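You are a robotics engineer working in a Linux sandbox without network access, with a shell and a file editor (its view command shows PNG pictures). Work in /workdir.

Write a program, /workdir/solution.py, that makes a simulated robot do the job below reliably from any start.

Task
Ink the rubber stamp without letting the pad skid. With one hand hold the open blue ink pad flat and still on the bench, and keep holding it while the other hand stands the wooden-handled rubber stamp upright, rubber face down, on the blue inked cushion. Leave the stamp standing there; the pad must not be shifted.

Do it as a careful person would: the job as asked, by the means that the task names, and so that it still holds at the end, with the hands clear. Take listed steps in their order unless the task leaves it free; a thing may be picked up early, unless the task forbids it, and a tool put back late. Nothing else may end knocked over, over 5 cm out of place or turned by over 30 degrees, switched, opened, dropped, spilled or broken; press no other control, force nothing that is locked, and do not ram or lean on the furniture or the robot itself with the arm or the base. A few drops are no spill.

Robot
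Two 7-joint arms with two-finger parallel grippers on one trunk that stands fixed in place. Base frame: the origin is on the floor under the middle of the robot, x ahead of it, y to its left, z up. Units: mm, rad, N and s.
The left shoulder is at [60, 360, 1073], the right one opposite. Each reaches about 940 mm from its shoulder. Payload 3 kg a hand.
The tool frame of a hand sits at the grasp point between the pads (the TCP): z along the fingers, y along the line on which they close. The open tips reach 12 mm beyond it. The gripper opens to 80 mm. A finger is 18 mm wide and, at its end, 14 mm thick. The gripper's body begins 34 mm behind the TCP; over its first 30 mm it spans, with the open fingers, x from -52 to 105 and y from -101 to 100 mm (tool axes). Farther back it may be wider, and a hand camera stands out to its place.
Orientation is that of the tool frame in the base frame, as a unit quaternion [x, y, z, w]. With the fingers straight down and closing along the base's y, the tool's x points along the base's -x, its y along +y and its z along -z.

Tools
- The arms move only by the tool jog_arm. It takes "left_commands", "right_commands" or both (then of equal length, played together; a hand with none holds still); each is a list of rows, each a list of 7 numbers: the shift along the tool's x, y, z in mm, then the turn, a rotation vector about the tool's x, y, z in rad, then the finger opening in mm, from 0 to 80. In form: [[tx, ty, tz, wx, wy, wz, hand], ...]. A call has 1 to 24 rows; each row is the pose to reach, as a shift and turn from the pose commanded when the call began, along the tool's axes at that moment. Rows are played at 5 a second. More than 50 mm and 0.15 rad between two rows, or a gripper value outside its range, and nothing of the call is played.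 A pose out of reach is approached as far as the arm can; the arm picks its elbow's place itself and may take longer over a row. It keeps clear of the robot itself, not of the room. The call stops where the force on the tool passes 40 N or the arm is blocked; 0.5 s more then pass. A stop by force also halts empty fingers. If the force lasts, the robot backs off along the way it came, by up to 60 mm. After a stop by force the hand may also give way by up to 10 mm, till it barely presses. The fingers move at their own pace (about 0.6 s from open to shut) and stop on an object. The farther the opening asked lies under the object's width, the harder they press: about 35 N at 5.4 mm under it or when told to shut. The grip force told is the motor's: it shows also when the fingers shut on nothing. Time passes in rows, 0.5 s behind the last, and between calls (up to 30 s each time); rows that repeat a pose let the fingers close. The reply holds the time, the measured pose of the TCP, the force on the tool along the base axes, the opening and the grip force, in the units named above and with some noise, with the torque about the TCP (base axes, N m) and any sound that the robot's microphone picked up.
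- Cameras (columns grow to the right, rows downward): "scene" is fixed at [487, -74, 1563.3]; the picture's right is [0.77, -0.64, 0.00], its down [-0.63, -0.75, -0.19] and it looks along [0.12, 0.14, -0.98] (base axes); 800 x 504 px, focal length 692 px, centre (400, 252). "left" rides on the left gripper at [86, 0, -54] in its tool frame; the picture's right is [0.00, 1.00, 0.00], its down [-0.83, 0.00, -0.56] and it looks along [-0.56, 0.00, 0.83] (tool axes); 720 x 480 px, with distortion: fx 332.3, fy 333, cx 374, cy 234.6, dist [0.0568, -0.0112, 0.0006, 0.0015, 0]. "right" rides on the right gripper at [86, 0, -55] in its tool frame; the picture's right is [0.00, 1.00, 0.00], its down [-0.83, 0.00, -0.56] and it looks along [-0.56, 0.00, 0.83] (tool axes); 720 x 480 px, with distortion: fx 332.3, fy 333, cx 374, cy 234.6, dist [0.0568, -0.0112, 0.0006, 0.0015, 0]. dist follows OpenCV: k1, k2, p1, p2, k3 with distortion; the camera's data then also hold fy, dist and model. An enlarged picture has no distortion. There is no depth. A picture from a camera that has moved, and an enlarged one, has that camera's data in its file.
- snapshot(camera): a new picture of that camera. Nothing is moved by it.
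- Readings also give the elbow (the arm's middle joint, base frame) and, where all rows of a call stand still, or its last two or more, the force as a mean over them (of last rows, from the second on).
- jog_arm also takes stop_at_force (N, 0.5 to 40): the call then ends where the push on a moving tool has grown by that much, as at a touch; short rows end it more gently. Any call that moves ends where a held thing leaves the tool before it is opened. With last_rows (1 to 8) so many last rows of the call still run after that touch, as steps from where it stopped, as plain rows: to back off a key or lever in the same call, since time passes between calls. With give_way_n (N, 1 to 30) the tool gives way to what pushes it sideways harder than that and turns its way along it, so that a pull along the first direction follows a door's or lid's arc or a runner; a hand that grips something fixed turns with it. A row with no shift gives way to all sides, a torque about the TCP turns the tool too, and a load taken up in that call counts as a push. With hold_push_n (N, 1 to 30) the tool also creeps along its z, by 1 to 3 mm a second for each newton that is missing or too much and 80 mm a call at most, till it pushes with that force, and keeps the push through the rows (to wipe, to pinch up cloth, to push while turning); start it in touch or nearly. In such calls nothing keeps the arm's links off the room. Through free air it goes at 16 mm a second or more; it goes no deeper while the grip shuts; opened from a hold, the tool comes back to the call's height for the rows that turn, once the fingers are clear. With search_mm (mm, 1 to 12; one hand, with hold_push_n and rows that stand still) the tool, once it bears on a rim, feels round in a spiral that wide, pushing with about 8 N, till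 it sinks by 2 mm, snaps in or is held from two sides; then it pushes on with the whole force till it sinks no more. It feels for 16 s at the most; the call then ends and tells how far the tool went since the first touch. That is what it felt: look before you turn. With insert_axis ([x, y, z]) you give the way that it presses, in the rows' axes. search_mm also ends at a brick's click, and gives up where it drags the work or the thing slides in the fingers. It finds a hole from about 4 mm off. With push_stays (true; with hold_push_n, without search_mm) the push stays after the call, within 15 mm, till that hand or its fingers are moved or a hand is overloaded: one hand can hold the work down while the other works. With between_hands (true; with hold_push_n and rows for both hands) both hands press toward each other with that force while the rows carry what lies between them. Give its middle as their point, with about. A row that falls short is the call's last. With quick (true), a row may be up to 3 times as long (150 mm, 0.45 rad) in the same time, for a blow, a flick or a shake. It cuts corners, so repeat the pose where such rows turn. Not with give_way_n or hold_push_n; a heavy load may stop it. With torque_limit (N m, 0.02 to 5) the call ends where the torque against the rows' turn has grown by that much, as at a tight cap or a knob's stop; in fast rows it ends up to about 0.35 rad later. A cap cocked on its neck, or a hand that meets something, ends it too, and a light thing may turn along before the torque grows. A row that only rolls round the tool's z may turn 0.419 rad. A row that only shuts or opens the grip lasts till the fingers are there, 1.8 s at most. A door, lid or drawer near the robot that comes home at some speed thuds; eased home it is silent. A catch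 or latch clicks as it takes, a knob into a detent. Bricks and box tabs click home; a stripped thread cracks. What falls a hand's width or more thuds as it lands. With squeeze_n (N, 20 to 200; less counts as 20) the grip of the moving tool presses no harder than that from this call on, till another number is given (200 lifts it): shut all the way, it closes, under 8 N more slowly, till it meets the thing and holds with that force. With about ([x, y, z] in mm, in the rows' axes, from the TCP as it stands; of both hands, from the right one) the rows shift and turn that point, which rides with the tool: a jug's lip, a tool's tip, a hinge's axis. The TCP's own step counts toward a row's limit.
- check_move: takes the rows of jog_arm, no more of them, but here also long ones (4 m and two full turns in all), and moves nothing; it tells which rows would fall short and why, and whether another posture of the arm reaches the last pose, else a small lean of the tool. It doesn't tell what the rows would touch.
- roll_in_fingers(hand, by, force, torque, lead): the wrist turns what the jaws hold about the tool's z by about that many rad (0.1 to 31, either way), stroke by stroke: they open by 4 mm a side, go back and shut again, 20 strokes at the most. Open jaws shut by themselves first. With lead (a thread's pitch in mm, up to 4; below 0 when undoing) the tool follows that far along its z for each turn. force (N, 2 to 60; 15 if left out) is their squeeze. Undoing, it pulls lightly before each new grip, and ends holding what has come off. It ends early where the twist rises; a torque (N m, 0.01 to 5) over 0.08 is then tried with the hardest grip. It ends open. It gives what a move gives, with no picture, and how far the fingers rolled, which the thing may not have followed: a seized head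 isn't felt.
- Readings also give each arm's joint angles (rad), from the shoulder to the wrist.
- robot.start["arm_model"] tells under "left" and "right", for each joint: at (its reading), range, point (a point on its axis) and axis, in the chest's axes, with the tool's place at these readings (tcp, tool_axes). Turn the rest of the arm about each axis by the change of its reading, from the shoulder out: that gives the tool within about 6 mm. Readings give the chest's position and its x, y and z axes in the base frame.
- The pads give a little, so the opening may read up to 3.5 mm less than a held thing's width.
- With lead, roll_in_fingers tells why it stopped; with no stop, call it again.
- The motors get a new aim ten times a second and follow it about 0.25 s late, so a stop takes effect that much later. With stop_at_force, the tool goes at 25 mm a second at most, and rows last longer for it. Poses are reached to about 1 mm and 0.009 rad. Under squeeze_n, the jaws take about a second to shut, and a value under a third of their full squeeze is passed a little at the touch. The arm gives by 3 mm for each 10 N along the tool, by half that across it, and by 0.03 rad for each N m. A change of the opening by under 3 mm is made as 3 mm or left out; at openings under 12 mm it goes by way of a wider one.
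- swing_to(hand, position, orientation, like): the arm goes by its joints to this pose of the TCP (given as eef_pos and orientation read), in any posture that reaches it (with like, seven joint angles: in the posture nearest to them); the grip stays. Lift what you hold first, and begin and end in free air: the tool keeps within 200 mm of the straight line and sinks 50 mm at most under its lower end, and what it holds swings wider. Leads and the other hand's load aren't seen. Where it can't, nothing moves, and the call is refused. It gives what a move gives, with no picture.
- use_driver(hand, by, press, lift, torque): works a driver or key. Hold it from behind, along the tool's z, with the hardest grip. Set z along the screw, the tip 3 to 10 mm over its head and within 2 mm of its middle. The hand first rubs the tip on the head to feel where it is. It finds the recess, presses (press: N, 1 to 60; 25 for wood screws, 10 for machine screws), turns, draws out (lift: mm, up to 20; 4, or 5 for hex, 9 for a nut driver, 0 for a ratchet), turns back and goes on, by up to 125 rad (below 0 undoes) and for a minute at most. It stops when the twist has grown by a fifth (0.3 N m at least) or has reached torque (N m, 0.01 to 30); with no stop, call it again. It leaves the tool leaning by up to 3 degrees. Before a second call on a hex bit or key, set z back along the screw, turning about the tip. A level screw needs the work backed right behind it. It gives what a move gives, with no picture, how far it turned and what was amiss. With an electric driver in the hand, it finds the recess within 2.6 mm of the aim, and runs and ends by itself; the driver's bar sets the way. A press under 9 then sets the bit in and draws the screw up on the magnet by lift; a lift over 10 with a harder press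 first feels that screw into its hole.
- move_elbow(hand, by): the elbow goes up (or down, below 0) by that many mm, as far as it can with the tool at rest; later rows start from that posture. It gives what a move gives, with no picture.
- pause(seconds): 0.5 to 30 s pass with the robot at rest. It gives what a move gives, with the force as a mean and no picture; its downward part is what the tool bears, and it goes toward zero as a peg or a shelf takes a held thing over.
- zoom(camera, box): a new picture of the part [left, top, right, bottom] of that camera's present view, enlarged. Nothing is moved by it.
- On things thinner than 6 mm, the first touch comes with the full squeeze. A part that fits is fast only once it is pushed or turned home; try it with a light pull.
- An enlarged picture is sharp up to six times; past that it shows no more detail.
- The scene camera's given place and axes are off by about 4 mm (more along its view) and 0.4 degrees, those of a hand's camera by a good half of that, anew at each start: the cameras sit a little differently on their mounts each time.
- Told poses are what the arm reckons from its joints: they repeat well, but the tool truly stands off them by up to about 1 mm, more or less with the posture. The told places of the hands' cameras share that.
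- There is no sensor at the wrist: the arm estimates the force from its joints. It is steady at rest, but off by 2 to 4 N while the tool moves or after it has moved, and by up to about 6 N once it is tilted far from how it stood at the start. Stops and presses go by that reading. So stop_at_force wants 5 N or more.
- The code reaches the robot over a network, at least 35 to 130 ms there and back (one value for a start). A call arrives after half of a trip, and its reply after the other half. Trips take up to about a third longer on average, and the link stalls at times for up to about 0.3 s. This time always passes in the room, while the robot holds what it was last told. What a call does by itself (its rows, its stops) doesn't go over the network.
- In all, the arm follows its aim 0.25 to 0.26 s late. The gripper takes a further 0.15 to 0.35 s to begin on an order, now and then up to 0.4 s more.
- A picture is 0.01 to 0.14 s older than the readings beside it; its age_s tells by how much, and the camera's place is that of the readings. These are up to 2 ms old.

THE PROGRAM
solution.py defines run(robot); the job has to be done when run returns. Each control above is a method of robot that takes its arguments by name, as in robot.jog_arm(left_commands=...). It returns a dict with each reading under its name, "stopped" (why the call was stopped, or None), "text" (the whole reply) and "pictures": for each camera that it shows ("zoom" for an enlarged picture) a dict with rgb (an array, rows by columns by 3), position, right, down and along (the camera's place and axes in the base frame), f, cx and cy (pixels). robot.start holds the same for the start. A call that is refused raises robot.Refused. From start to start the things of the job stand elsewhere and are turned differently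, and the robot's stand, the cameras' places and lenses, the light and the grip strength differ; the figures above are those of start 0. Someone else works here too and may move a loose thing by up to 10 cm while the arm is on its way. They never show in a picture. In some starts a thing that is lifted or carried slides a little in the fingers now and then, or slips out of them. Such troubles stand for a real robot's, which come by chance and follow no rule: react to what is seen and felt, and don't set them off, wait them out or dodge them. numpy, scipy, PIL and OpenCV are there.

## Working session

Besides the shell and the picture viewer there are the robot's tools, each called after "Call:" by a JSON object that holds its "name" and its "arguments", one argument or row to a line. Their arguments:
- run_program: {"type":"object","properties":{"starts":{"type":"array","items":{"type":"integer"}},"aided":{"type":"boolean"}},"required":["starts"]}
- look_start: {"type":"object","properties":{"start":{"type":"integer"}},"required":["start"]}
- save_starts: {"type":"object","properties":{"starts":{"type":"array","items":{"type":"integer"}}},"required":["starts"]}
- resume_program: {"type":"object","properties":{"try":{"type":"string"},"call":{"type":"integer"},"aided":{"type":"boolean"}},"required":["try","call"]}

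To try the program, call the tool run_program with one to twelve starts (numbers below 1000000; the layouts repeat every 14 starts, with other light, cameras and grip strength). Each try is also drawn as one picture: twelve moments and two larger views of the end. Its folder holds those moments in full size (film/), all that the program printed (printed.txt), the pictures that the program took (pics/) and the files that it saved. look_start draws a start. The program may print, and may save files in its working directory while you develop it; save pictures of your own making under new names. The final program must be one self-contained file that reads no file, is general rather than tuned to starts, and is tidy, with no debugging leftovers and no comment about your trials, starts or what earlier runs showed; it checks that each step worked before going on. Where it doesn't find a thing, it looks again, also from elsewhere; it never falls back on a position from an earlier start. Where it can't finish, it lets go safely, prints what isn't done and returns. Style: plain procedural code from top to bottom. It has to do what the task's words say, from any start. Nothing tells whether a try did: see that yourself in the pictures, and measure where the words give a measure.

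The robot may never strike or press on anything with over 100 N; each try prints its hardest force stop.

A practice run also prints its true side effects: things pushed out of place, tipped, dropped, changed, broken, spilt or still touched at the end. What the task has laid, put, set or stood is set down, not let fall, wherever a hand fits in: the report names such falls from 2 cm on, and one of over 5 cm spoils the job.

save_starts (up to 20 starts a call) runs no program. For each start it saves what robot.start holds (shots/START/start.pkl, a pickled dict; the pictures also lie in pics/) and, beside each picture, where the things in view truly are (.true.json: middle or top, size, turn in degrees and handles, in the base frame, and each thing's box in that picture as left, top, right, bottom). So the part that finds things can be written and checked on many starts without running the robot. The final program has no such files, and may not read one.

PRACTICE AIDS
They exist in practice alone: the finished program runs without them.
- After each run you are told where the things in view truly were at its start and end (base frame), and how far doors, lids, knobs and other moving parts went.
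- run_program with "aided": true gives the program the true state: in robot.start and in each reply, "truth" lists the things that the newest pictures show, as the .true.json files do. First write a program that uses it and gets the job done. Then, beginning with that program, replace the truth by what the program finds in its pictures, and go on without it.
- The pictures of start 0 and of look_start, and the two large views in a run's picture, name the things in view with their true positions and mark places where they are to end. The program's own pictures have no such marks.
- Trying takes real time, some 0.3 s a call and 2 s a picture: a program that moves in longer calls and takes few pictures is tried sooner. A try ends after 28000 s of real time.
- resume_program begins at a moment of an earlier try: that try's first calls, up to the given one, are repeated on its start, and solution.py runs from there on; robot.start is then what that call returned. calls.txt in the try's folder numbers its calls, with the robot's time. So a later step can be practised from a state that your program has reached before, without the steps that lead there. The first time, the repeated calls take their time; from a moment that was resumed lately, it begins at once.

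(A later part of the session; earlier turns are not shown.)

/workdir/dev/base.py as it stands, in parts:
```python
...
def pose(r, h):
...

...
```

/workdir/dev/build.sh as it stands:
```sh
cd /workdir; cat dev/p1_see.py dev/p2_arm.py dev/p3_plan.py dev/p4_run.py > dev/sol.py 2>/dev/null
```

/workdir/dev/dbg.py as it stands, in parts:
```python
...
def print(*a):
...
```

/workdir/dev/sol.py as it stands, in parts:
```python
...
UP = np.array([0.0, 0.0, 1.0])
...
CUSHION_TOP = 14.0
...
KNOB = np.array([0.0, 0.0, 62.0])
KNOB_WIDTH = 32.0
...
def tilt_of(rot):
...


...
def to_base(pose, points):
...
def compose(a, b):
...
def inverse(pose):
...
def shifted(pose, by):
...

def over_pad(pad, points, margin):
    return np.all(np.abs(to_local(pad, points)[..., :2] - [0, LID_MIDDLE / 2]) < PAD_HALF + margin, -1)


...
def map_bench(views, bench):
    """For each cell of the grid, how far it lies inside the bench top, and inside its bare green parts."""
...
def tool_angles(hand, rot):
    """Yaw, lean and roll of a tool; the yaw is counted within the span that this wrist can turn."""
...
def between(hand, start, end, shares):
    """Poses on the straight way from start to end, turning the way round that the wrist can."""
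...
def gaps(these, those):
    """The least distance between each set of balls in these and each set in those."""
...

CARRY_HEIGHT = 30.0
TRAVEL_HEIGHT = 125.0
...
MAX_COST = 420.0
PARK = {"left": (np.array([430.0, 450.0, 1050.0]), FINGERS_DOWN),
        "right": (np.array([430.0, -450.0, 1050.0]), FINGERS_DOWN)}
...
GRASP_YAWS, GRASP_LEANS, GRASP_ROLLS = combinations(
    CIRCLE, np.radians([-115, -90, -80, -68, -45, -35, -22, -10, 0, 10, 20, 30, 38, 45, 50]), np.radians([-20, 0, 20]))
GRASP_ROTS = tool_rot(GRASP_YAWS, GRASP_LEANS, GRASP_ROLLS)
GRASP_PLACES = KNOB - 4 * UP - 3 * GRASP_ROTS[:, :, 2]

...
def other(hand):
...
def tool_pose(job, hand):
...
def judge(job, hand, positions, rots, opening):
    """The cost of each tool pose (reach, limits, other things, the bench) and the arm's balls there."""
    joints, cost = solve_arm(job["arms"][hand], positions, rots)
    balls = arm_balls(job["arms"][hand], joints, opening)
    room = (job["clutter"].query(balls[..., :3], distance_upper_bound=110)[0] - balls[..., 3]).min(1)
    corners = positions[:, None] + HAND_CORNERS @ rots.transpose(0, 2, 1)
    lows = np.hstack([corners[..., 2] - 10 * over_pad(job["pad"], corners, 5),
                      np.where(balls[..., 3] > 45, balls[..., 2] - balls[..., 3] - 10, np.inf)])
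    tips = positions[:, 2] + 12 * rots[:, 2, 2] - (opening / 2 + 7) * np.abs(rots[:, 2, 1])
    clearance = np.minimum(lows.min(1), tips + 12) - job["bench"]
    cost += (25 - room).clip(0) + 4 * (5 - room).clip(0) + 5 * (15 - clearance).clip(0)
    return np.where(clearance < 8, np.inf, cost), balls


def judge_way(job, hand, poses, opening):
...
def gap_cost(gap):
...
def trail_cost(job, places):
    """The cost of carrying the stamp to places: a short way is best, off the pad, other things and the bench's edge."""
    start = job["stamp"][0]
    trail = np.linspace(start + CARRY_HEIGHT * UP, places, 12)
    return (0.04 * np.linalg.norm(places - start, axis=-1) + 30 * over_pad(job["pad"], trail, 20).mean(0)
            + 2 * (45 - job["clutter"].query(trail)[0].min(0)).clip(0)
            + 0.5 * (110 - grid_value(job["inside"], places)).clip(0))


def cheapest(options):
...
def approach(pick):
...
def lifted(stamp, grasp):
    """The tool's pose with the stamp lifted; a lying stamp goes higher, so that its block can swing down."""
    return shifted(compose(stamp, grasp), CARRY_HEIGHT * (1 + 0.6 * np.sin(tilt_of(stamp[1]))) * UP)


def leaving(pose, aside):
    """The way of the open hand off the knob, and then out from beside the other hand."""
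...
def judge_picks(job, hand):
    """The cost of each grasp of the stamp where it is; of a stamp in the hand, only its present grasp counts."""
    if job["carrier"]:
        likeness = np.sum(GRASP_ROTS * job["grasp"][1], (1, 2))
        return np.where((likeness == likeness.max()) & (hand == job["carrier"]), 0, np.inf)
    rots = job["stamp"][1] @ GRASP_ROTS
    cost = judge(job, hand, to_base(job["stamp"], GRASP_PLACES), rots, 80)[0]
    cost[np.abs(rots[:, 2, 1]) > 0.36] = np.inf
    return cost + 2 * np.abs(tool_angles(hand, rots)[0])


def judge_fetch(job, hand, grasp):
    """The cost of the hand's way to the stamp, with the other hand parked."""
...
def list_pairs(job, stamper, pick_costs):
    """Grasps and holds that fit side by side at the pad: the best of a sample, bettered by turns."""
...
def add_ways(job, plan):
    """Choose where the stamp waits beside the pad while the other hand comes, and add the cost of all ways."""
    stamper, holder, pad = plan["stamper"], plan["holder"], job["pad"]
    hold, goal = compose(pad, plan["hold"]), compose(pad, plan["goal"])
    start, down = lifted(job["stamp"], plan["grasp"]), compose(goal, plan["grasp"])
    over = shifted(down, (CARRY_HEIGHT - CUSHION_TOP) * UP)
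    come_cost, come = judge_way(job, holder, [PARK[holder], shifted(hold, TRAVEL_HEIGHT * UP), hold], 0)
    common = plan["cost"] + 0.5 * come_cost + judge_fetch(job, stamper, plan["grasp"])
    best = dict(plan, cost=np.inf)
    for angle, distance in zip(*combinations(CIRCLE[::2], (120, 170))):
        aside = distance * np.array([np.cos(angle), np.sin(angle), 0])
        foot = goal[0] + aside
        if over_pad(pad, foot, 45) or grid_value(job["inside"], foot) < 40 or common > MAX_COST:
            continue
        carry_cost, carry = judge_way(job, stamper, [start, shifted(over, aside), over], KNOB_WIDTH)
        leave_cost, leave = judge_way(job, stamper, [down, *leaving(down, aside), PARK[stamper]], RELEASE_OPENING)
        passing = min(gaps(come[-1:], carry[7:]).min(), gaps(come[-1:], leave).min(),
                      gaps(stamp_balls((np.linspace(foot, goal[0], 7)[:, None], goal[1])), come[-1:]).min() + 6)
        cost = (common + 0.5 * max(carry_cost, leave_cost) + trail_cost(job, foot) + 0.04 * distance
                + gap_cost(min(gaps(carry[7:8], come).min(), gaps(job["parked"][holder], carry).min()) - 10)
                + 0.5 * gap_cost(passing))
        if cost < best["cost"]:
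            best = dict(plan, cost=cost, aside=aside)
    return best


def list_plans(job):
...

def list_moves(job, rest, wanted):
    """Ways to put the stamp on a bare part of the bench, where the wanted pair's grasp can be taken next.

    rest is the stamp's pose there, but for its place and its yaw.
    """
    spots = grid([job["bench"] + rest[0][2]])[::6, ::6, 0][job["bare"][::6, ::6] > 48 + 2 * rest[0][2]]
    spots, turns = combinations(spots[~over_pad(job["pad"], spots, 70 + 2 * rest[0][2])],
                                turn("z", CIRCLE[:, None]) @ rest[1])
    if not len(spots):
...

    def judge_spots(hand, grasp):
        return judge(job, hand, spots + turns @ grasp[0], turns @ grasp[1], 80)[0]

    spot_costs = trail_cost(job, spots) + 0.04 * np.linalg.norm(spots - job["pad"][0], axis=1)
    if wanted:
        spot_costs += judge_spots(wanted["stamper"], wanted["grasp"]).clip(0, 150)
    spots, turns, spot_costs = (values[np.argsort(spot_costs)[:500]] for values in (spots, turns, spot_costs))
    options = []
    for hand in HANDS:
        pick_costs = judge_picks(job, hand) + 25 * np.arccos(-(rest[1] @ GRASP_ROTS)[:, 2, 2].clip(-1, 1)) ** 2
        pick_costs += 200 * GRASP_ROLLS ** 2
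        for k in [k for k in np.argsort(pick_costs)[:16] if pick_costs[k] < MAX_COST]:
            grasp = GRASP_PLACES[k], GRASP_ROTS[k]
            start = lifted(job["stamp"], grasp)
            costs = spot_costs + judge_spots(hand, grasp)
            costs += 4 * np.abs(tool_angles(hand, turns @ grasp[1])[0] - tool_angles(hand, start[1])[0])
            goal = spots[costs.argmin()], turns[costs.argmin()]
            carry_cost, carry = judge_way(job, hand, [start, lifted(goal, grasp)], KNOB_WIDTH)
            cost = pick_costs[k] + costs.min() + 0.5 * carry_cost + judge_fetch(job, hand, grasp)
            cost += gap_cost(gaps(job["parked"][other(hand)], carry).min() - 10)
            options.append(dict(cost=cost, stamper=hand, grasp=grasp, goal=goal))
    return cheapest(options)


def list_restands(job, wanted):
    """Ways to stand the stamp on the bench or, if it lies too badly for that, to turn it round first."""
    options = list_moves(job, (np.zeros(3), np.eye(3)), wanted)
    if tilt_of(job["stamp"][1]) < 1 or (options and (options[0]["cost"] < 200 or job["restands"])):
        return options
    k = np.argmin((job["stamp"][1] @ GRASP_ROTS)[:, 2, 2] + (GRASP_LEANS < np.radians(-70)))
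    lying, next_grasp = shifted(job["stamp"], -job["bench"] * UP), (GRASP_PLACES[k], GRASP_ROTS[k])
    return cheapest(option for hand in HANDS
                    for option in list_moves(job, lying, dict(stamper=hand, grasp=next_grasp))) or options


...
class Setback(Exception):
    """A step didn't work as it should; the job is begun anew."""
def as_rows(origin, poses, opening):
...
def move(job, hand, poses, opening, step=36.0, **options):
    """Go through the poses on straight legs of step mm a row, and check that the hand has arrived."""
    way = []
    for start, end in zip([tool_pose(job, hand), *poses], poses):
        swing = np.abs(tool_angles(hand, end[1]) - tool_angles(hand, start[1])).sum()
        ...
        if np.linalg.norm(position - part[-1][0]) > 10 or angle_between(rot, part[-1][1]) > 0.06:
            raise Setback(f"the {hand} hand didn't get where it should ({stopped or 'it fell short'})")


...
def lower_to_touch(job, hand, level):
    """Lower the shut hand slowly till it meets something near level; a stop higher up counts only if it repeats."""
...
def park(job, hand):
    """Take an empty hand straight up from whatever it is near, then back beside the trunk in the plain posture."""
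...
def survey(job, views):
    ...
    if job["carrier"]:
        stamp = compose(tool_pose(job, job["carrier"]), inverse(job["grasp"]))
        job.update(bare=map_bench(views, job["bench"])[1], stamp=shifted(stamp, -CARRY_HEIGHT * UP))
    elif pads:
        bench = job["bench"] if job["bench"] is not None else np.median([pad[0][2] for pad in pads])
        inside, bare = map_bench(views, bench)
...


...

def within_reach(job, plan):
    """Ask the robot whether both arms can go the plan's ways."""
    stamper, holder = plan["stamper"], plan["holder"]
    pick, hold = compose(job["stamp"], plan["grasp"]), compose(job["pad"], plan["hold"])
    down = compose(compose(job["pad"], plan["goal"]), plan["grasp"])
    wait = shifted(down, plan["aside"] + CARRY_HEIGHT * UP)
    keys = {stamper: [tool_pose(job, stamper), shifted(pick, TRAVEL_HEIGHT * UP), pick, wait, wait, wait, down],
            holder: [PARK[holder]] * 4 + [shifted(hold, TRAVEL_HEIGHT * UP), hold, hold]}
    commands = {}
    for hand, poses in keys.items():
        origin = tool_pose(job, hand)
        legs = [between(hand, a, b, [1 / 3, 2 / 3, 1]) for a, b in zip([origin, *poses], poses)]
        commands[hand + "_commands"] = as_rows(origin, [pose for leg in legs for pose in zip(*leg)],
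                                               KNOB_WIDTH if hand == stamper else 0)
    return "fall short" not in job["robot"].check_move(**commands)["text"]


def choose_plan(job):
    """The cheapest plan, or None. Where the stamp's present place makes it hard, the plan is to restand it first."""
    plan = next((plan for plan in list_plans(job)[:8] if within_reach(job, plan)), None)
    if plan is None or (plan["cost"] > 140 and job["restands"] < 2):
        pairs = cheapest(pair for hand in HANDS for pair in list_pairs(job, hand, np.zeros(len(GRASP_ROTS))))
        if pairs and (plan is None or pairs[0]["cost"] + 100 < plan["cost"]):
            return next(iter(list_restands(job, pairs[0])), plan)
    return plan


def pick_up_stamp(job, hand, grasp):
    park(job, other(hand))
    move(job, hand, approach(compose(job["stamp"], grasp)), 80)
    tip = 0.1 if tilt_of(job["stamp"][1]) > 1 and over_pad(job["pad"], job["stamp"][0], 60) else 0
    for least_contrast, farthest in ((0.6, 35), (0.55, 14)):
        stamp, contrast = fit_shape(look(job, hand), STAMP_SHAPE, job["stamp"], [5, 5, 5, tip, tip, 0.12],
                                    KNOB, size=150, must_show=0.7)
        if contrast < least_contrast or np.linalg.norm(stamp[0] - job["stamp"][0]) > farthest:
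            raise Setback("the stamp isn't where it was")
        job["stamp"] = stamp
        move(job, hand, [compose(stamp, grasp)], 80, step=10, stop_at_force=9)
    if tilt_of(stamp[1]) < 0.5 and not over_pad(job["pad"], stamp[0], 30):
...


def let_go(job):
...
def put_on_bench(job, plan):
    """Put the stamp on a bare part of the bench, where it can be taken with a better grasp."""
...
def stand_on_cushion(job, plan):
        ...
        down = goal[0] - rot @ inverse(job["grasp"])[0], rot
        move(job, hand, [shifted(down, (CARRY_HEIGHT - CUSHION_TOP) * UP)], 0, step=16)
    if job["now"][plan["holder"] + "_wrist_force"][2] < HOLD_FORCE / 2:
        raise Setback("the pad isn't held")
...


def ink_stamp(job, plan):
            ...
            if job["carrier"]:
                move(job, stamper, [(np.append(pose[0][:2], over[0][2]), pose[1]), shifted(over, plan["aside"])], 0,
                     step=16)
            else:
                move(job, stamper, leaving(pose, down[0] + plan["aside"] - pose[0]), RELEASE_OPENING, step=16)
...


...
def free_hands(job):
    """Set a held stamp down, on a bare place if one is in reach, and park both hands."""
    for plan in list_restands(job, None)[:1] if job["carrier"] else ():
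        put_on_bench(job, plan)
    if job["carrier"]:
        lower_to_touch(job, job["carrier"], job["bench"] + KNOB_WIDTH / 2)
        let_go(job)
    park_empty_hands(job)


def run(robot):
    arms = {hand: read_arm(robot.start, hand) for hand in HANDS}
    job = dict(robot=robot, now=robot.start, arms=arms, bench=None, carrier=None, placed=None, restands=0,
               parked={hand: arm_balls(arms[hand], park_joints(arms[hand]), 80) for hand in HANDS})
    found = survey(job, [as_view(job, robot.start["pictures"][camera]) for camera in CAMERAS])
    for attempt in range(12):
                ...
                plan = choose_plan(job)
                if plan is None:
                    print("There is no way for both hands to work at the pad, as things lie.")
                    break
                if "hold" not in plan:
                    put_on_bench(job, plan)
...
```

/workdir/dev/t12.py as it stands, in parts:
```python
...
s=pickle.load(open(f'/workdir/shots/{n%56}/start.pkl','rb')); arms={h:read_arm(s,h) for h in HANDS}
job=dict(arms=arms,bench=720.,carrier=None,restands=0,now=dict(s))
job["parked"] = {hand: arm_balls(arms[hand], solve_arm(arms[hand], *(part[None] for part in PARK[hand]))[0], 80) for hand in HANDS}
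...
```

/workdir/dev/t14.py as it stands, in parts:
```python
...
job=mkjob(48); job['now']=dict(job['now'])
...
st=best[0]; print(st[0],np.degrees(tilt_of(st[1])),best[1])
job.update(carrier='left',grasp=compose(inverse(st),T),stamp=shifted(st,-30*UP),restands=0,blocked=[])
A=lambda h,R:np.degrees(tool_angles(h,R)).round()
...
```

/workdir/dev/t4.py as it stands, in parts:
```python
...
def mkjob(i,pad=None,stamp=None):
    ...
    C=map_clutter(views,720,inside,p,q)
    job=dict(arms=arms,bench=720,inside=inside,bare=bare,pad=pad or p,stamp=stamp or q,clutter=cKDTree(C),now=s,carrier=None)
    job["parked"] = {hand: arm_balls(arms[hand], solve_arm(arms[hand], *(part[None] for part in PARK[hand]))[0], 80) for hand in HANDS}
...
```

```bash
cd /workdir; export OMP_NUM_THREADS=1 OPENBLAS_NUM_THREADS=1
python3 - <<'E'
def rep(a,b):
    global s
    assert s.count(a)==1,(s.count(a),a)
    s=s.replace(a,b)
p='dev/p1_see.py'; s=open(p).read()
rep('''def over_pad(''','''def level_with(pose, other_pose):
    return np.append(pose[0][:2], other_pose[0][2]), pose[1]


def over_pad(''')
open(p,'w').write(s)

p='dev/p3_plan.py'; s=open(p).read()
rep('CARRY_HEIGHT = 30.0','CARRY_HEIGHT = 33.0')
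rep('GRASP_PLACES = KNOB - 4 * UP - 3 * GRASP_ROTS[:, :, 2]','GRASP_PLACES = KNOB - 4 * UP - 3 * np.cos(GRASP_LEANS)[:, None] * GRASP_ROTS[:, :, 2]')
rep('''"""The cost of each tool pose (reach, limits, other things, the bench) and the arm's balls there."""''',
    '''"""The cost of each tool pose (reach, limits, other things, the bench, earlier blocks) and the arm's balls there."""''')
rep('''    return np.where(clearance < 8, np.inf, cost), balls
''','''    for position, rot in job["blocked"][hand]:
        cost += 100 * ((np.linalg.norm(positions - position, axis=1) < 30) & (np.sum(rots * rot, (1, 2)) > 2.9))
    return np.where(clearance < 8, np.inf, cost), balls
''')
rep('''    return shifted(compose(stamp, grasp), CARRY_HEIGHT * (1 + 0.6 * np.sin(tilt_of(stamp[1]))) * UP)
''','''    return shifted(compose(stamp, grasp), CARRY_HEIGHT * (1 + 0.4 * np.sin(tilt_of(stamp[1]))) * UP)


def carry_start(job, grasp):
    return tool_pose(job, job["carrier"]) if job["carrier"] else lifted(job["stamp"], grasp)
''')
rep('''        return np.where((likeness == likeness.max()) & (hand == job["carrier"]), 0, np.inf)
''','''        return np.where((likeness >= max(likeness.max(), 1 + 2 * np.cos(0.15))) & (hand == job["carrier"]), 0, np.inf)
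''')
rep('start, down = lifted(job["stamp"], plan["grasp"]), compose(goal, plan["grasp"])','start, down = carry_start(job, plan["grasp"]), compose(goal, plan["grasp"])')
rep('''    start = job["stamp"][0]
    trail = np.linspace(start + CARRY_HEIGHT * UP, places, 12)
''','''    start = np.append(job["stamp"][0][:2], job["bench"])
    trail = np.linspace(start + CARRY_HEIGHT * UP, places, 12)
''')
a=s.index('''    options = []
    for hand in HANDS:
        pick_costs = judge_picks(job, hand) + 25 * np.arccos'''); b=s.index('def list_restands')
s=s[:a]+'''    options = []
    for pick_cost, hand, grasp in list_picks(job, rest[1]):
        start = carry_start(job, grasp)
        costs = spot_costs + judge_spots(hand, grasp)
        costs += 4 * np.abs(tool_angles(hand, turns @ grasp[1])[0] - tool_angles(hand, start[1])[0])
        goal = spots[costs.argmin()], turns[costs.argmin()]
        carry_cost, carry = judge_way(job, hand, [start, lifted(goal, grasp)], KNOB_WIDTH)
        cost = pick_cost + costs.min() + judge_fetch(job, hand, grasp) + 0.5 * min(carry_cost, MAX_COST)
        cost += gap_cost(gaps(job["parked"][other(hand)], carry).min() - 10)
        options.append(dict(cost=cost, stamper=hand, grasp=grasp, goal=goal))
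    return cheapest(options)


'''+s[b:]
rep('''def list_moves(''','''def list_picks(job, rot):
    """The best grasps of each hand, as (cost, hand, grasp), for a stamp that is to be put down turned by rot."""
    if job["carrier"]:
        return [(0.0, job["carrier"], job["grasp"])]
    slants = 25 * np.arccos(-(rot @ GRASP_ROTS)[:, 2, 2].clip(-1, 1)) ** 2 + 200 * GRASP_ROLLS ** 2
    costs = {hand: judge_picks(job, hand) + slants for hand in HANDS}
    return [(costs[hand][k], hand, (GRASP_PLACES[k], GRASP_ROTS[k]))
            for hand in HANDS for k in np.argsort(costs[hand])[:16] if costs[hand][k] < MAX_COST]


def list_moves(''')
rep('''    if tilt_of(job["stamp"][1]) < 1 or (options and (options[0]["cost"] < 200 or job["restands"])):
        return options
''','''    if job["carrier"] or tilt_of(job["stamp"][1]) < 1 or (options and (options[0]["cost"] < 200 or job["restands"])):
        return options
''')
open(p,'w').write(s)

p='dev/p4_run.py'; s=open(p).read()
rep('''            raise Setback(f"the {hand} hand didn't get''','''            job["blocked"][hand].append(part[-1])
            raise Setback(f"the {hand} hand didn't get''')
rep('''        stamp = compose(tool_pose(job, job["carrier"]), inverse(job["grasp"]))
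        job.update(bare=map_bench(views, job["bench"])[1], stamp=shifted(stamp, -CARRY_HEIGHT * UP))
''','''        job.update(bare=map_bench(views, job["bench"])[1],
                   stamp=compose(tool_pose(job, job["carrier"]), inverse(job["grasp"])))
''')
a=s.index('def within_reach'); b=s.index('def pick_up_stamp')
s=s[:a]+'''def within_reach(job, plan):
    """Ask the robot whether both arms can go the plan's ways."""
    stamper, holder = plan["stamper"], other(plan["stamper"])
    tool, pick = tool_pose(job, stamper), compose(job["stamp"], plan["grasp"])
    keys = {stamper: [tool] * 3 if job["carrier"] else [tool, shifted(pick, TRAVEL_HEIGHT * UP), pick],
            holder: [PARK[holder]] * 4}
    if "hold" in plan:
        hold, down = compose(job["pad"], plan["hold"]), compose(compose(job["pad"], plan["goal"]), plan["grasp"])
        keys[stamper] += [shifted(down, plan["aside"] + 20 * UP)] * 3 + [down, leaving(down, plan["aside"])[0]]
        keys[holder] += [shifted(hold, TRAVEL_HEIGHT * UP)] + [hold] * 3
    else:
        keys[stamper] += [compose(plan["goal"], plan["grasp"])]
    commands = {}
    for hand, poses in keys.items():
        origin = tool_pose(job, hand)
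        legs = [between(hand, a, b, [1 / 3, 2 / 3, 1]) for a, b in zip([origin, *poses], poses)]
        commands[hand + "_commands"] = as_rows(origin, [pose for leg in legs for pose in zip(*leg)],
                                               KNOB_WIDTH if hand == stamper else 0)
    return "fall short" not in job["robot"].check_move(**commands)["text"]


def first_in_reach(job, plans, otherwise=None):
    return next((plan for plan in plans[:8] if within_reach(job, plan)), otherwise)


def choose_plan(job):
    """The cheapest plan, or None. Where the stamp's present place makes it hard, the plan is to restand it first."""
    plan = first_in_reach(job, list_plans(job))
    if plan is None or (plan["cost"] > 140 and job["restands"] < 2):
        pairs = cheapest(pair for hand in HANDS for pair in list_pairs(job, hand, np.zeros(len(GRASP_ROTS))))
        if pairs and (plan is None or pairs[0]["cost"] + 100 < plan["cost"]):
            return first_in_reach(job, list_restands(job, pairs[0]), plan)
    return plan


'''+s[b:]
rep('''    park(job, other(hand))
    move(job, hand, approach(compose(job["stamp"], grasp)), 80)
    tip = 0.1 if tilt_of(job["stamp"][1]) > 1 and over_pad(job["pad"], job["stamp"][0], 60) else 0
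''','''    lies_on_pad = tilt_of(job["stamp"][1]) > 1 and over_pad(job["pad"], to_base(job["stamp"], KNOB / 2), 40)
    tip, opening = (0.1, 52) if lies_on_pad else (0, 80)
    park(job, other(hand))
    move(job, hand, approach(compose(job["stamp"], grasp)), 80)
''')
rep('move(job, hand, [compose(stamp, grasp)], 80, step=10, stop_at_force=9)','move(job, hand, [compose(stamp, grasp)], opening, step=10, stop_at_force=9)')
rep('''        move(job, hand, [shifted(down, (CARRY_HEIGHT - CUSHION_TOP) * UP)], 0, step=16)
''','''        over = shifted(down, (CARRY_HEIGHT - CUSHION_TOP) * UP)
        move(job, hand, [level_with(tool_pose(job, hand), over), over], 0, step=16)
''')
rep('''                move(job, stamper, [(np.append(pose[0][:2], over[0][2]), pose[1]), shifted(over, plan["aside"])], 0,
                     step=16)
''','''                move(job, stamper, [shifted(level_with(pose, over), 10 * UP), shifted(over, plan["aside"] + 10 * UP)], 0,
                     step=16)
''')
rep('''    for plan in list_restands(job, None)[:1] if job["carrier"] else ():
        put_on_bench(job, plan)
    if job["carrier"]:
        lower_to_touch(job, job["carrier"], job["bench"] + KNOB_WIDTH / 2)
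        let_go(job)
''','''    plan = first_in_reach(job, list_restands(job, None)) if job["carrier"] else None
    if plan:
        put_on_bench(job, plan)
    elif job["carrier"]:
        lower_to_touch(job, job["carrier"], job["bench"] + KNOB_WIDTH / 2)
        let_go(job)
''')
rep('''placed=None, restands=0,
               parked=''','''placed=None, restands=0,
               blocked={hand: [] for hand in HANDS},
               parked=''')
rep('''                if plan is None:
                    print("There is no way for both hands to work at the pad, as things lie.")
                    break
''','''                if plan is None:
                    free_hands(job)
                    raise Setback("there is no way for both hands to work at the pad, as things lie")
''')
open(p,'w').write(s)
E
sed -i "s/now=s,carrier=None)/now=s,carrier=None,restands=0,blocked=dict(left=[],right=[]))/" dev/t4.py; sed -i "s/carrier=None,restands=0,now/carrier=None,restands=0,blocked=dict(left=[],right=[]),now/" dev/t12.py; sed -i "s/,stamp=shifted(st,-30\*UP),restands=0,blocked=\[\]/,stamp=st/" dev/t14.py
sh dev/build.sh; cd dev; python3 t14.py; cd ..; awk 'length>120{print FILENAME": "FNR": "length}' dev/sol.py;  (python3 dev/t4.py 0 7 > /tmp/a.txt & python3 dev/t4.py 7 14 > /tmp/b.txt; wait); cat /tmp/a.txt /tmp/b.txt | cut -c1-220
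```

```text
[782.77383553  52.82919994 805.62245152]
[771.55494817  40.17232128 735.95507464] 14.16478217596612 0.8509038500747003
grasp [ 1.76230069  3.25915737 71.59522052] [-12. -10.  -8.]
[   0. -115.  -20.]
[('left', 17, array([720.,  90., 720.]), array([  3., -10.,  -8.]))]
[('left', 11, array([750.,  90., 720.]), array([ 78., -10.,  -8.]))]
[(array([783.,  53., 806.]), array([ 70., -22.,   0.])), (array([721.,  94., 825.]), array([  3., -10.,  -8.]))] [5. 1. 0. 0. 0. 0. 0.]
[(array([783.,  53., 806.]), array([ 70., -22.,   0.])), (array([747.,  92., 825.]), array([ 78., -10.,  -8.]))] [5. 1. 1. 1. 0. 0. 0.]
dev/sol.py: 951: 121
0 5 r cost 36 pick [-11  20   0] set [131  20   0] hold [-64  24   0] goal 0 180 at [-1. 91.] gap 37 room 133 157 aside [120.   0.] q4 1.3 1.7 2.1 9.6s
1 10 l cost 49 pick [-146   20    0] set [-122   20    0] hold [43 24  0] goal 10 0 at [-36.  75.] gap 35 room 91 144 aside [  0. 120.] q4 1.3 1.0 1.8 13.0s
2 13 l cost 88 pick [-59  30   0] set [-74  30   0] hold [106  24 -12] goal -10 0 at [38. 58.] gap 20 room 27 46 aside [  0. 120.] q4 1.8 1.3 1.0 11.2s
3 9 r cost 64 pick [-11  20   0] set [56 20  0] hold [-94  24   0] goal 0 0 at [-37.  88.] gap 31 room 90 62 aside [147. -85.] q4 1.6 2.0 1.0 8.0s
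4 15 r cost 55 pick [110  30   0] set [97 30  0] hold [-83  24   0] goal 0 180 at [-2. 90.] gap 37 room 53 32 aside [120.   0.] q4 1.2 1.7 1.3 11.6s
5 7 l cost 66 pick [-22  30   0] set [-66  30   0] hold [54 24  0] goal 10 0 at [-35.  90.] gap 22 room 29 79 aside [  0. 120.] q4 1.8 1.0 1.7 7.5s
6 9 l cost 95 pick [  3   0 -20] set [-20   0 -20] hold [10 24  0] goal 0 0 at [-34.  91.] gap 23 room 45 7 aside [ 60. 104.] q4 1.0 1.1 2.1 7.2s
7 5 l cost 36 pick [-73  20   0] set [-62  20   0] hold [103  24   0] goal 0 0 at [35. 90.] gap 38 room 33 84 aside [ 60. 104.] q4 2.0 1.7 1.1 7.8s
8 4 r cost 110 pick [10 38  0] set [81 38  0] hold [-54  24   0] goal -10 -180 at [-1. 91.] gap 37 room 51 49 aside [-104.  -60.] q4 0.9 0.8 1.0 8.8s
9 5 l cost 33 pick [-90  20   0] set [-103   20    0] hold [47 24  0] goal 0 0 at [-35.  90.] gap 36 room 85 59 aside [  0. 120.] q4 1.9 1.0 1.8 10.9s
10 20 r cost 86 pick [80 38  0] set [57 38  0] hold [-108   24    0] goal 10 0 at [-38.  60.] gap 28 room 84 19 aside [  -0. -120.] q4 1.4 1.3 1.3 11.6s
11 13 l cost 47 pick [-3 20  0] set [-121   20    0] hold [29 15  0] goal 0 0 at [-34.  89.] gap 32 room 95 26 aside [  0. 120.] q4 1.9 1.0 2.2 8.5s
12 18 r cost 89 pick [ 3 30  0] set [86 30  0] hold [-64  24   0] goal -10 0 at [37. 88.] gap 27 room 48 46 aside [-147.  -85.] q4 1.4 0.9 1.3 15.8s
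13 18 r cost 48 pick [56 20  0] set [79 20  0] hold [-56  24   0] goal 0 0 at [33. 91.] gap 39 room 96 149 aside [104. -60.] q4 1.2 1.5 1.6 10.7s
```

```bash
cd /workdir; cat dev/build.sh dev/mk.sh; wc -l dev/p*.py dev/sol.py; awk 'length>120{print FILENAME": "FNR}' dev/p*.py; cat dev/p4_run.py
```

```text
cd /workdir; cat dev/p1_see.py dev/p2_arm.py dev/p3_plan.py dev/p4_run.py > dev/sol.py 2>/dev/null
cd /workdir; sh dev/build.sh; cat dev/sol.py dev/dbg.py > solution.py; if [ -n "$1" ]; then echo "MODE='$1'" >> solution.py; fi
   276 dev/p1_see.py
   129 dev/p2_arm.py
   259 dev/p3_plan.py
   349 dev/p4_run.py
  1013 dev/sol.py
  2026 total
dev/p4_run.py: 287


# ---------------------------------------------------------------- moving

class Setback(Exception):
    """A step didn't work as it should; the job is begun anew."""


def as_rows(origin, poses, opening):
    return [[*to_local(origin, position).tolist(), *Rotation.from_matrix(origin[1].T @ rot).as_rotvec().tolist(),
             float(opening)] for position, rot in poses]


def jog(job, hand, poses, opening, **options):
    """Play the poses as rows of one call; tells why the call was stopped, if it was."""
    job["now"] = job["robot"].jog_arm(**{hand + "_commands": as_rows(tool_pose(job, hand), poses, opening)}, **options)
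    if job["carrier"] and job["now"][job["carrier"] + "_gripper_width"] < 0.6 * KNOB_WIDTH:
        job["carrier"] = None
        raise Setback("the stamp isn't between the fingers")
    return job["now"]["stopped"]


def move(job, hand, poses, opening, step=36.0, **options):
    """Go through the poses on straight legs of step mm a row, and check that the hand has arrived."""
    way = []
    for start, end in zip([tool_pose(job, hand), *poses], poses):
        swing = np.abs(tool_angles(hand, end[1]) - tool_angles(hand, start[1])).sum()
        count = int(max(np.linalg.norm(end[0] - start[0]) / step, swing / min(0.12, step / 200))) + 1
        way += zip(*between(hand, start, end, np.arange(1, count + 1) / count))
    for first in range(0, len(way), 24):
        part = way[first:first + 24]
        stopped = jog(job, hand, part, opening, **options)
        position, rot = tool_pose(job, hand)
        if np.linalg.norm(position - part[-1][0]) > 10 or angle_between(rot, part[-1][1]) > 0.06:
            job["blocked"][hand].append(part[-1])
            raise Setback(f"the {hand} hand didn't get where it should ({stopped or 'it fell short'})")


def set_fingers(job, hand, opening):
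    jog(job, hand, [tool_pose(job, hand)] * 3, opening)


def lower_to_touch(job, hand, level):
    """Lower the shut hand slowly till it meets something near level; a stop higher up counts only if it repeats."""
    for _ in range(4):
        pose = tool_pose(job, hand)
        before = pose[0][2] - level
        stopped = jog(job, hand, [shifted(pose, -z * UP) for z in np.linspace(0, before + 12, 15)[1:]], 0,
                      stop_at_force=5)
        height = tool_pose(job, hand)[0][2] - level
        if not stopped or height < 5 or before - 1 < height < 14:
            return bool(stopped)
    return False


def park(job, hand):
    """Take an empty hand straight up from whatever it is near, then back beside the trunk in the plain posture."""
    pose = tool_pose(job, hand)
    if job["bench"] is not None and pose[0][2] < job["bench"] + TRAVEL_HEIGHT:
        opening = np.clip(job["now"][hand + "_gripper_width"], 0, 80)
        move(job, hand, [shifted(pose, 20 * UP), shifted(pose, TRAVEL_HEIGHT * UP)], opening, step=24)
    if np.linalg.norm(pose[0] - PARK[hand][0]) > 10:
        move(job, hand, [PARK[hand]], 80)
        joints = park_joints(job["arms"][hand])[0]
        if np.abs(job["now"][hand + "_joint angles"] - joints).max() > 0.35:
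            job["now"] = job["robot"].swing_to(hand=hand, position=PARK[hand][0].tolist(), like=joints.tolist(),
                                               orientation=Rotation.from_matrix(PARK[hand][1]).as_quat().tolist())


def park_empty_hands(job):
    for hand in sorted(HANDS, key=lambda hand: -tool_pose(job, hand)[0][2]):
        if hand != job["carrier"]:
            park(job, hand)


# ---------------------------------------------------------------- looking

CAMERAS = ("scene", *HANDS)
LOOKOUTS = [(520, 220, 0.0), (700, 260, 0.0), (560, 330, 0.9)]


def as_view(job, picture):
    return read_view(picture, np.vstack([arm_balls(job["arms"][hand], np.array([job["now"][hand + "_joint angles"]]),
                                                   job["now"][hand + "_gripper_width"])[0] for hand in HANDS]))


def look(job, camera):
    return as_view(job, job["robot"].snapshot(camera=camera)["pictures"][camera])


def look_around(job):
    """Yield all views so far: first with the empty hands parked, then from one lookout after another."""
    park_empty_hands(job)
    views = [look(job, camera) for camera in CAMERAS]
    yield views
    for x, y, yaw in () if job["carrier"] else LOOKOUTS:
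        for hand, side in zip(HANDS, (1, -1)):
            move(job, hand, [(np.array([x, side * y, PARK[hand][0][2]]), tool_rot(side * yaw))], 80)
        views += [look(job, hand) for hand in HANDS]
        yield views


def survey(job, views):
    """Find the pad, the stamp, the bench and what else stands on it; False if pad or stamp doesn't show."""
    pads = [pad for pad in (find_pad(view, job["bench"]) for view in views) if pad is not None]
    if job["carrier"]:
        job.update(bare=map_bench(views, job["bench"])[1],
                   stamp=compose(tool_pose(job, job["carrier"]), inverse(job["grasp"])))
    elif pads:
        bench = job["bench"] if job["bench"] is not None else np.median([pad[0][2] for pad in pads])
        inside, bare = map_bench(views, bench)
        stamp = find_stamp(views, bench, inside, pads[0])
        if stamp is None:
            return False
        job.update(bench=bench, inside=inside, bare=bare, stamp=stamp,
                   clutter=cKDTree(map_clutter(views, bench, inside, pads[0], stamp)))
    if pads:
        job["pad"] = np.append(pads[0][0][:2], job["bench"]), pads[0][1]
    return bool(pads)


def cushion_in_sight(view, pad):
    """The share of the cushion that neither robot nor stamp hides, less for a view from low down."""
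    spots = to_base(pad, [[x, y, CUSHION_TOP] for x in range(-50, 51, 10) for y in range(-30, 31, 10)])
    sight = view["position"] - spots
    shows = sample(view, view["clear"] * (1 - view["wood"]), spots) > 0.5
    return np.mean(shows * sight[:, 2] / np.linalg.norm(sight, axis=1))


def match_pad(view, pad):
    return fit_shape(view, CUSHION_SHAPE, pad, [4, 4, 3, 0, 0, 0.05], size=200, must_show=0.3)


def check_pad(job, hand):
    """Measure the pad again from a hand, this one first; the far scene camera serves only to bear it out."""
    missed = False
    for camera in (hand, other(hand), "scene"):
        view = look(job, camera)
        sight = cushion_in_sight(view, job["pad"])
        if sight > 0.3:
            pad, contrast = match_pad(view, job["pad"])
            if contrast > 0.7 and np.linalg.norm((pad[0] - job["pad"][0])[:2]) < 20:
                if camera != "scene":
                    job["pad"] = np.append(pad[0][:2], job["bench"]), pad[1]
                return
            missed |= sight > 0.45
    if missed:
        raise Setback("the pad isn't where it was")


def check_grasp(job):
    """Measure how the stamp sits in the fingers, where it may have slid."""
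    view, tool = look(job, job["carrier"]), tool_pose(job, job["carrier"])
    stamp, contrast = fit_shape(view, STAMP_SHAPE, compose(tool, inverse(job["grasp"])),
                                [3, 3, 3, 0.08, 0.08, 0.08], KNOB, size=150, must_show=0.5)
    if contrast > 0.6:
        job["grasp"] = compose(inverse(stamp), tool)


# ---------------------------------------------------------------- the steps of the job

def within_reach(job, plan):
    """Ask the robot whether both arms can go the plan's ways."""
    stamper, holder = plan["stamper"], other(plan["stamper"])
    tool, pick = tool_pose(job, stamper), compose(job["stamp"], plan["grasp"])
    keys = {stamper: [tool] * 3 if job["carrier"] else [tool, shifted(pick, TRAVEL_HEIGHT * UP), pick],
            holder: [PARK[holder]] * 4}
    if "hold" in plan:
        hold, down = compose(job["pad"], plan["hold"]), compose(compose(job["pad"], plan["goal"]), plan["grasp"])
        keys[stamper] += [shifted(down, plan["aside"] + 20 * UP)] * 3 + [down, leaving(down, plan["aside"])[0]]
        keys[holder] += [shifted(hold, TRAVEL_HEIGHT * UP)] + [hold] * 3
    else:
        keys[stamper] += [compose(plan["goal"], plan["grasp"])]
    commands = {}
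    for hand, poses in keys.items():
        origin = tool_pose(job, hand)
        legs = [between(hand, a, b, [1 / 3, 2 / 3, 1]) for a, b in zip([origin, *poses], poses)]
        commands[hand + "_commands"] = as_rows(origin, [pose for leg in legs for pose in zip(*leg)],
                                               KNOB_WIDTH if hand == stamper else 0)
    return "fall short" not in job["robot"].check_move(**commands)["text"]


def first_in_reach(job, plans, otherwise=None):
    return next((plan for plan in plans[:8] if within_reach(job, plan)), otherwise)


def choose_plan(job):
    """The cheapest plan, or None. Where the stamp's present place makes it hard, the plan is to restand it first."""
    plan = first_in_reach(job, list_plans(job))
    if plan is None or (plan["cost"] > 140 and job["restands"] < 2):
        pairs = cheapest(pair for hand in HANDS for pair in list_pairs(job, hand, np.zeros(len(GRASP_ROTS))))
        if pairs and (plan is None or pairs[0]["cost"] + 100 < plan["cost"]):
            return first_in_reach(job, list_restands(job, pairs[0]), plan)
    return plan


def pick_up_stamp(job, hand, grasp):
    lies_on_pad = tilt_of(job["stamp"][1]) > 1 and over_pad(job["pad"], to_base(job["stamp"], KNOB / 2), 40)
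    tip, opening = (0.1, 52) if lies_on_pad else (0, 80)
    park(job, other(hand))
    move(job, hand, approach(compose(job["stamp"], grasp)), 80)
    for least_contrast, farthest in ((0.6, 35), (0.55, 14)):
        stamp, contrast = fit_shape(look(job, hand), STAMP_SHAPE, job["stamp"], [5, 5, 5, tip, tip, 0.12],
                                    KNOB, size=150, must_show=0.7)
        if contrast < least_contrast or np.linalg.norm(stamp[0] - job["stamp"][0]) > farthest:
            raise Setback("the stamp isn't where it was")
        job["stamp"] = stamp
        move(job, hand, [compose(stamp, grasp)], opening, step=10, stop_at_force=9)
    if tilt_of(stamp[1]) < 0.5 and not over_pad(job["pad"], stamp[0], 30):
        job["bench"] = job["pad"][0][2] = stamp[0][2]
    set_fingers(job, hand, 0)
    job.update(carrier=hand, grasp=compose(inverse(stamp), tool_pose(job, hand)))
    move(job, hand, [lifted(stamp, job["grasp"])], 0, step=10)


def let_go(job):
    hand, job["carrier"] = job["carrier"], None
    set_fingers(job, hand, RELEASE_OPENING)
    if job["now"][hand + "_gripper_width"] < KNOB_WIDTH + 12:
        set_fingers(job, hand, 80)


def put_on_bench(job, plan):
    """Put the stamp on a bare part of the bench, where it can be taken with a better grasp."""
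    hand = plan["stamper"]
    if not job["carrier"]:
        pick_up_stamp(job, hand, plan["grasp"])
    for _ in range(2):
        move(job, hand, [lifted(plan["goal"], job["grasp"])], 0, step=20)
        check_grasp(job)
    if not lower_to_touch(job, hand, compose(plan["goal"], job["grasp"])[0][2]):
        raise Setback("the stamp didn't meet the bench")
    let_go(job)
    job["restands"] += 1


def hold_pad(job, plan):
    hand = plan["holder"]
    for height in (TRAVEL_HEIGHT, 45):
        move(job, hand, [shifted(compose(job["pad"], plan["hold"]), height * UP)], 80)
        check_pad(job, hand)
    hold = compose(job["pad"], plan["hold"])
    set_fingers(job, hand, 0)
    move(job, hand, [shifted(hold, 22 * UP)], 0, step=12)
    if not lower_to_touch(job, hand, hold[0][2]):
        raise Setback("the fingers didn't meet the pad")
    tool = tool_pose(job, hand)
    jog(job, hand, [tool] * 8, 0, hold_push_n=HOLD_FORCE, push_stays=True, insert_axis=(-UP @ tool[1]).tolist())


def stand_on_cushion(job, plan):
    """Bring the stamp's face over the cushion, aim again from there and set it down while the pad is held."""
    hand = plan["stamper"]
    for _ in range(2):
        check_grasp(job)
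        if angle_between(job["grasp"][1], plan["grasp"][1]) > 0.22:
            raise Setback("the stamp has turned in the fingers")
        check_pad(job, hand)
        goal = compose(job["pad"], plan["goal"])
        rot = goal[1] @ plan["grasp"][1]
        down = goal[0] - rot @ inverse(job["grasp"])[0], rot
        over = shifted(down, (CARRY_HEIGHT - CUSHION_TOP) * UP)
        move(job, hand, [level_with(tool_pose(job, hand), over), over], 0, step=16)
    if job["now"][plan["holder"] + "_wrist_force"][2] < HOLD_FORCE / 2:
        raise Setback("the pad isn't held")
    if not lower_to_touch(job, hand, down[0][2]):
        raise Setback("the stamp didn't meet the cushion")
    let_go(job)
    job["placed"] = plan["goal"]


def ink_stamp(job, plan):
    """Fetch the stamp, hold the pad, stand the stamp on it; whatever happens, the hands part in due order."""
    stamper, holder = plan["stamper"], plan["holder"]
    if not job["carrier"]:
        pick_up_stamp(job, stamper, plan["grasp"])
    down = compose(compose(job["pad"], plan["goal"]), plan["grasp"])
    over = shifted(down, (CARRY_HEIGHT - CUSHION_TOP) * UP)
    move(job, stamper, [shifted(over, plan["aside"])], 0, step=24)
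    try:
        hold_pad(job, plan)
        try:
            stand_on_cushion(job, plan)
        finally:
            pose = tool_pose(job, stamper)
            if job["carrier"]:
                move(job, stamper, [shifted(level_with(pose, over), 10 * UP), shifted(over, plan["aside"] + 10 * UP)], 0,
                     step=16)
            else:
                move(job, stamper, leaving(pose, down[0] + plan["aside"] - pose[0]), RELEASE_OPENING, step=16)
                park(job, stamper)
    finally:
        park(job, holder)


def stamp_stands_on_cushion(job):
    for views in look_around(job):
        view = max(views, key=lambda view: cushion_in_sight(view, job["pad"]))
        if cushion_in_sight(view, job["pad"]) > 0.45:
            break
    pad, pad_contrast = match_pad(view, job["pad"])
    stamp, stamp_contrast = fit_shape(view, STAMP_SHAPE, compose(pad, job["placed"]), [4, 4, 0, 0, 0, 0.1], size=150)
    face = to_local(pad, to_base(stamp, FACE))[:, :2]
    return min(pad_contrast, stamp_contrast) > 0.7 and np.all(np.abs(face) < CUSHION_HALF)


def free_hands(job):
    """Set a held stamp down, on a bare place if one is in reach, and park both hands."""
    plan = first_in_reach(job, list_restands(job, None)) if job["carrier"] else None
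    if plan:
        put_on_bench(job, plan)
    elif job["carrier"]:
        lower_to_touch(job, job["carrier"], job["bench"] + KNOB_WIDTH / 2)
        let_go(job)
    park_empty_hands(job)


def run(robot):
    arms = {hand: read_arm(robot.start, hand) for hand in HANDS}
    job = dict(robot=robot, now=robot.start, arms=arms, bench=None, carrier=None, placed=None, restands=0,
               blocked={hand: [] for hand in HANDS},
               parked={hand: arm_balls(arms[hand], park_joints(arms[hand]), 80) for hand in HANDS})
    found = survey(job, [as_view(job, robot.start["pictures"][camera]) for camera in CAMERAS])
    for attempt in range(12):
        try:
            if not job["placed"]:
                if not (found and attempt == 0) and not any(survey(job, views) for views in look_around(job)):
                    free_hands(job)
                    raise Setback("the pad or the stamp isn't to be seen")
                plan = choose_plan(job)
                if plan is None:
                    free_hands(job)
                    raise Setback("there is no way for both hands to work at the pad, as things lie")
                if "hold" not in plan:
                    put_on_bench(job, plan)
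                    continue
                ink_stamp(job, plan)
            if stamp_stands_on_cushion(job):
                print("Done: the stamp stands on the cushion.")
                return
            job["placed"] = None
            raise Setback("the stamp doesn't stand on the cushion")
        except (Setback, robot.Refused) as setback:
            print("Setback:", setback)
    try:
        free_hands(job)
    except (Setback, robot.Refused) as setback:
        print("Setback:", setback)
    print("Not done: the stamp has not been stood on the cushion of the held pad.")
```

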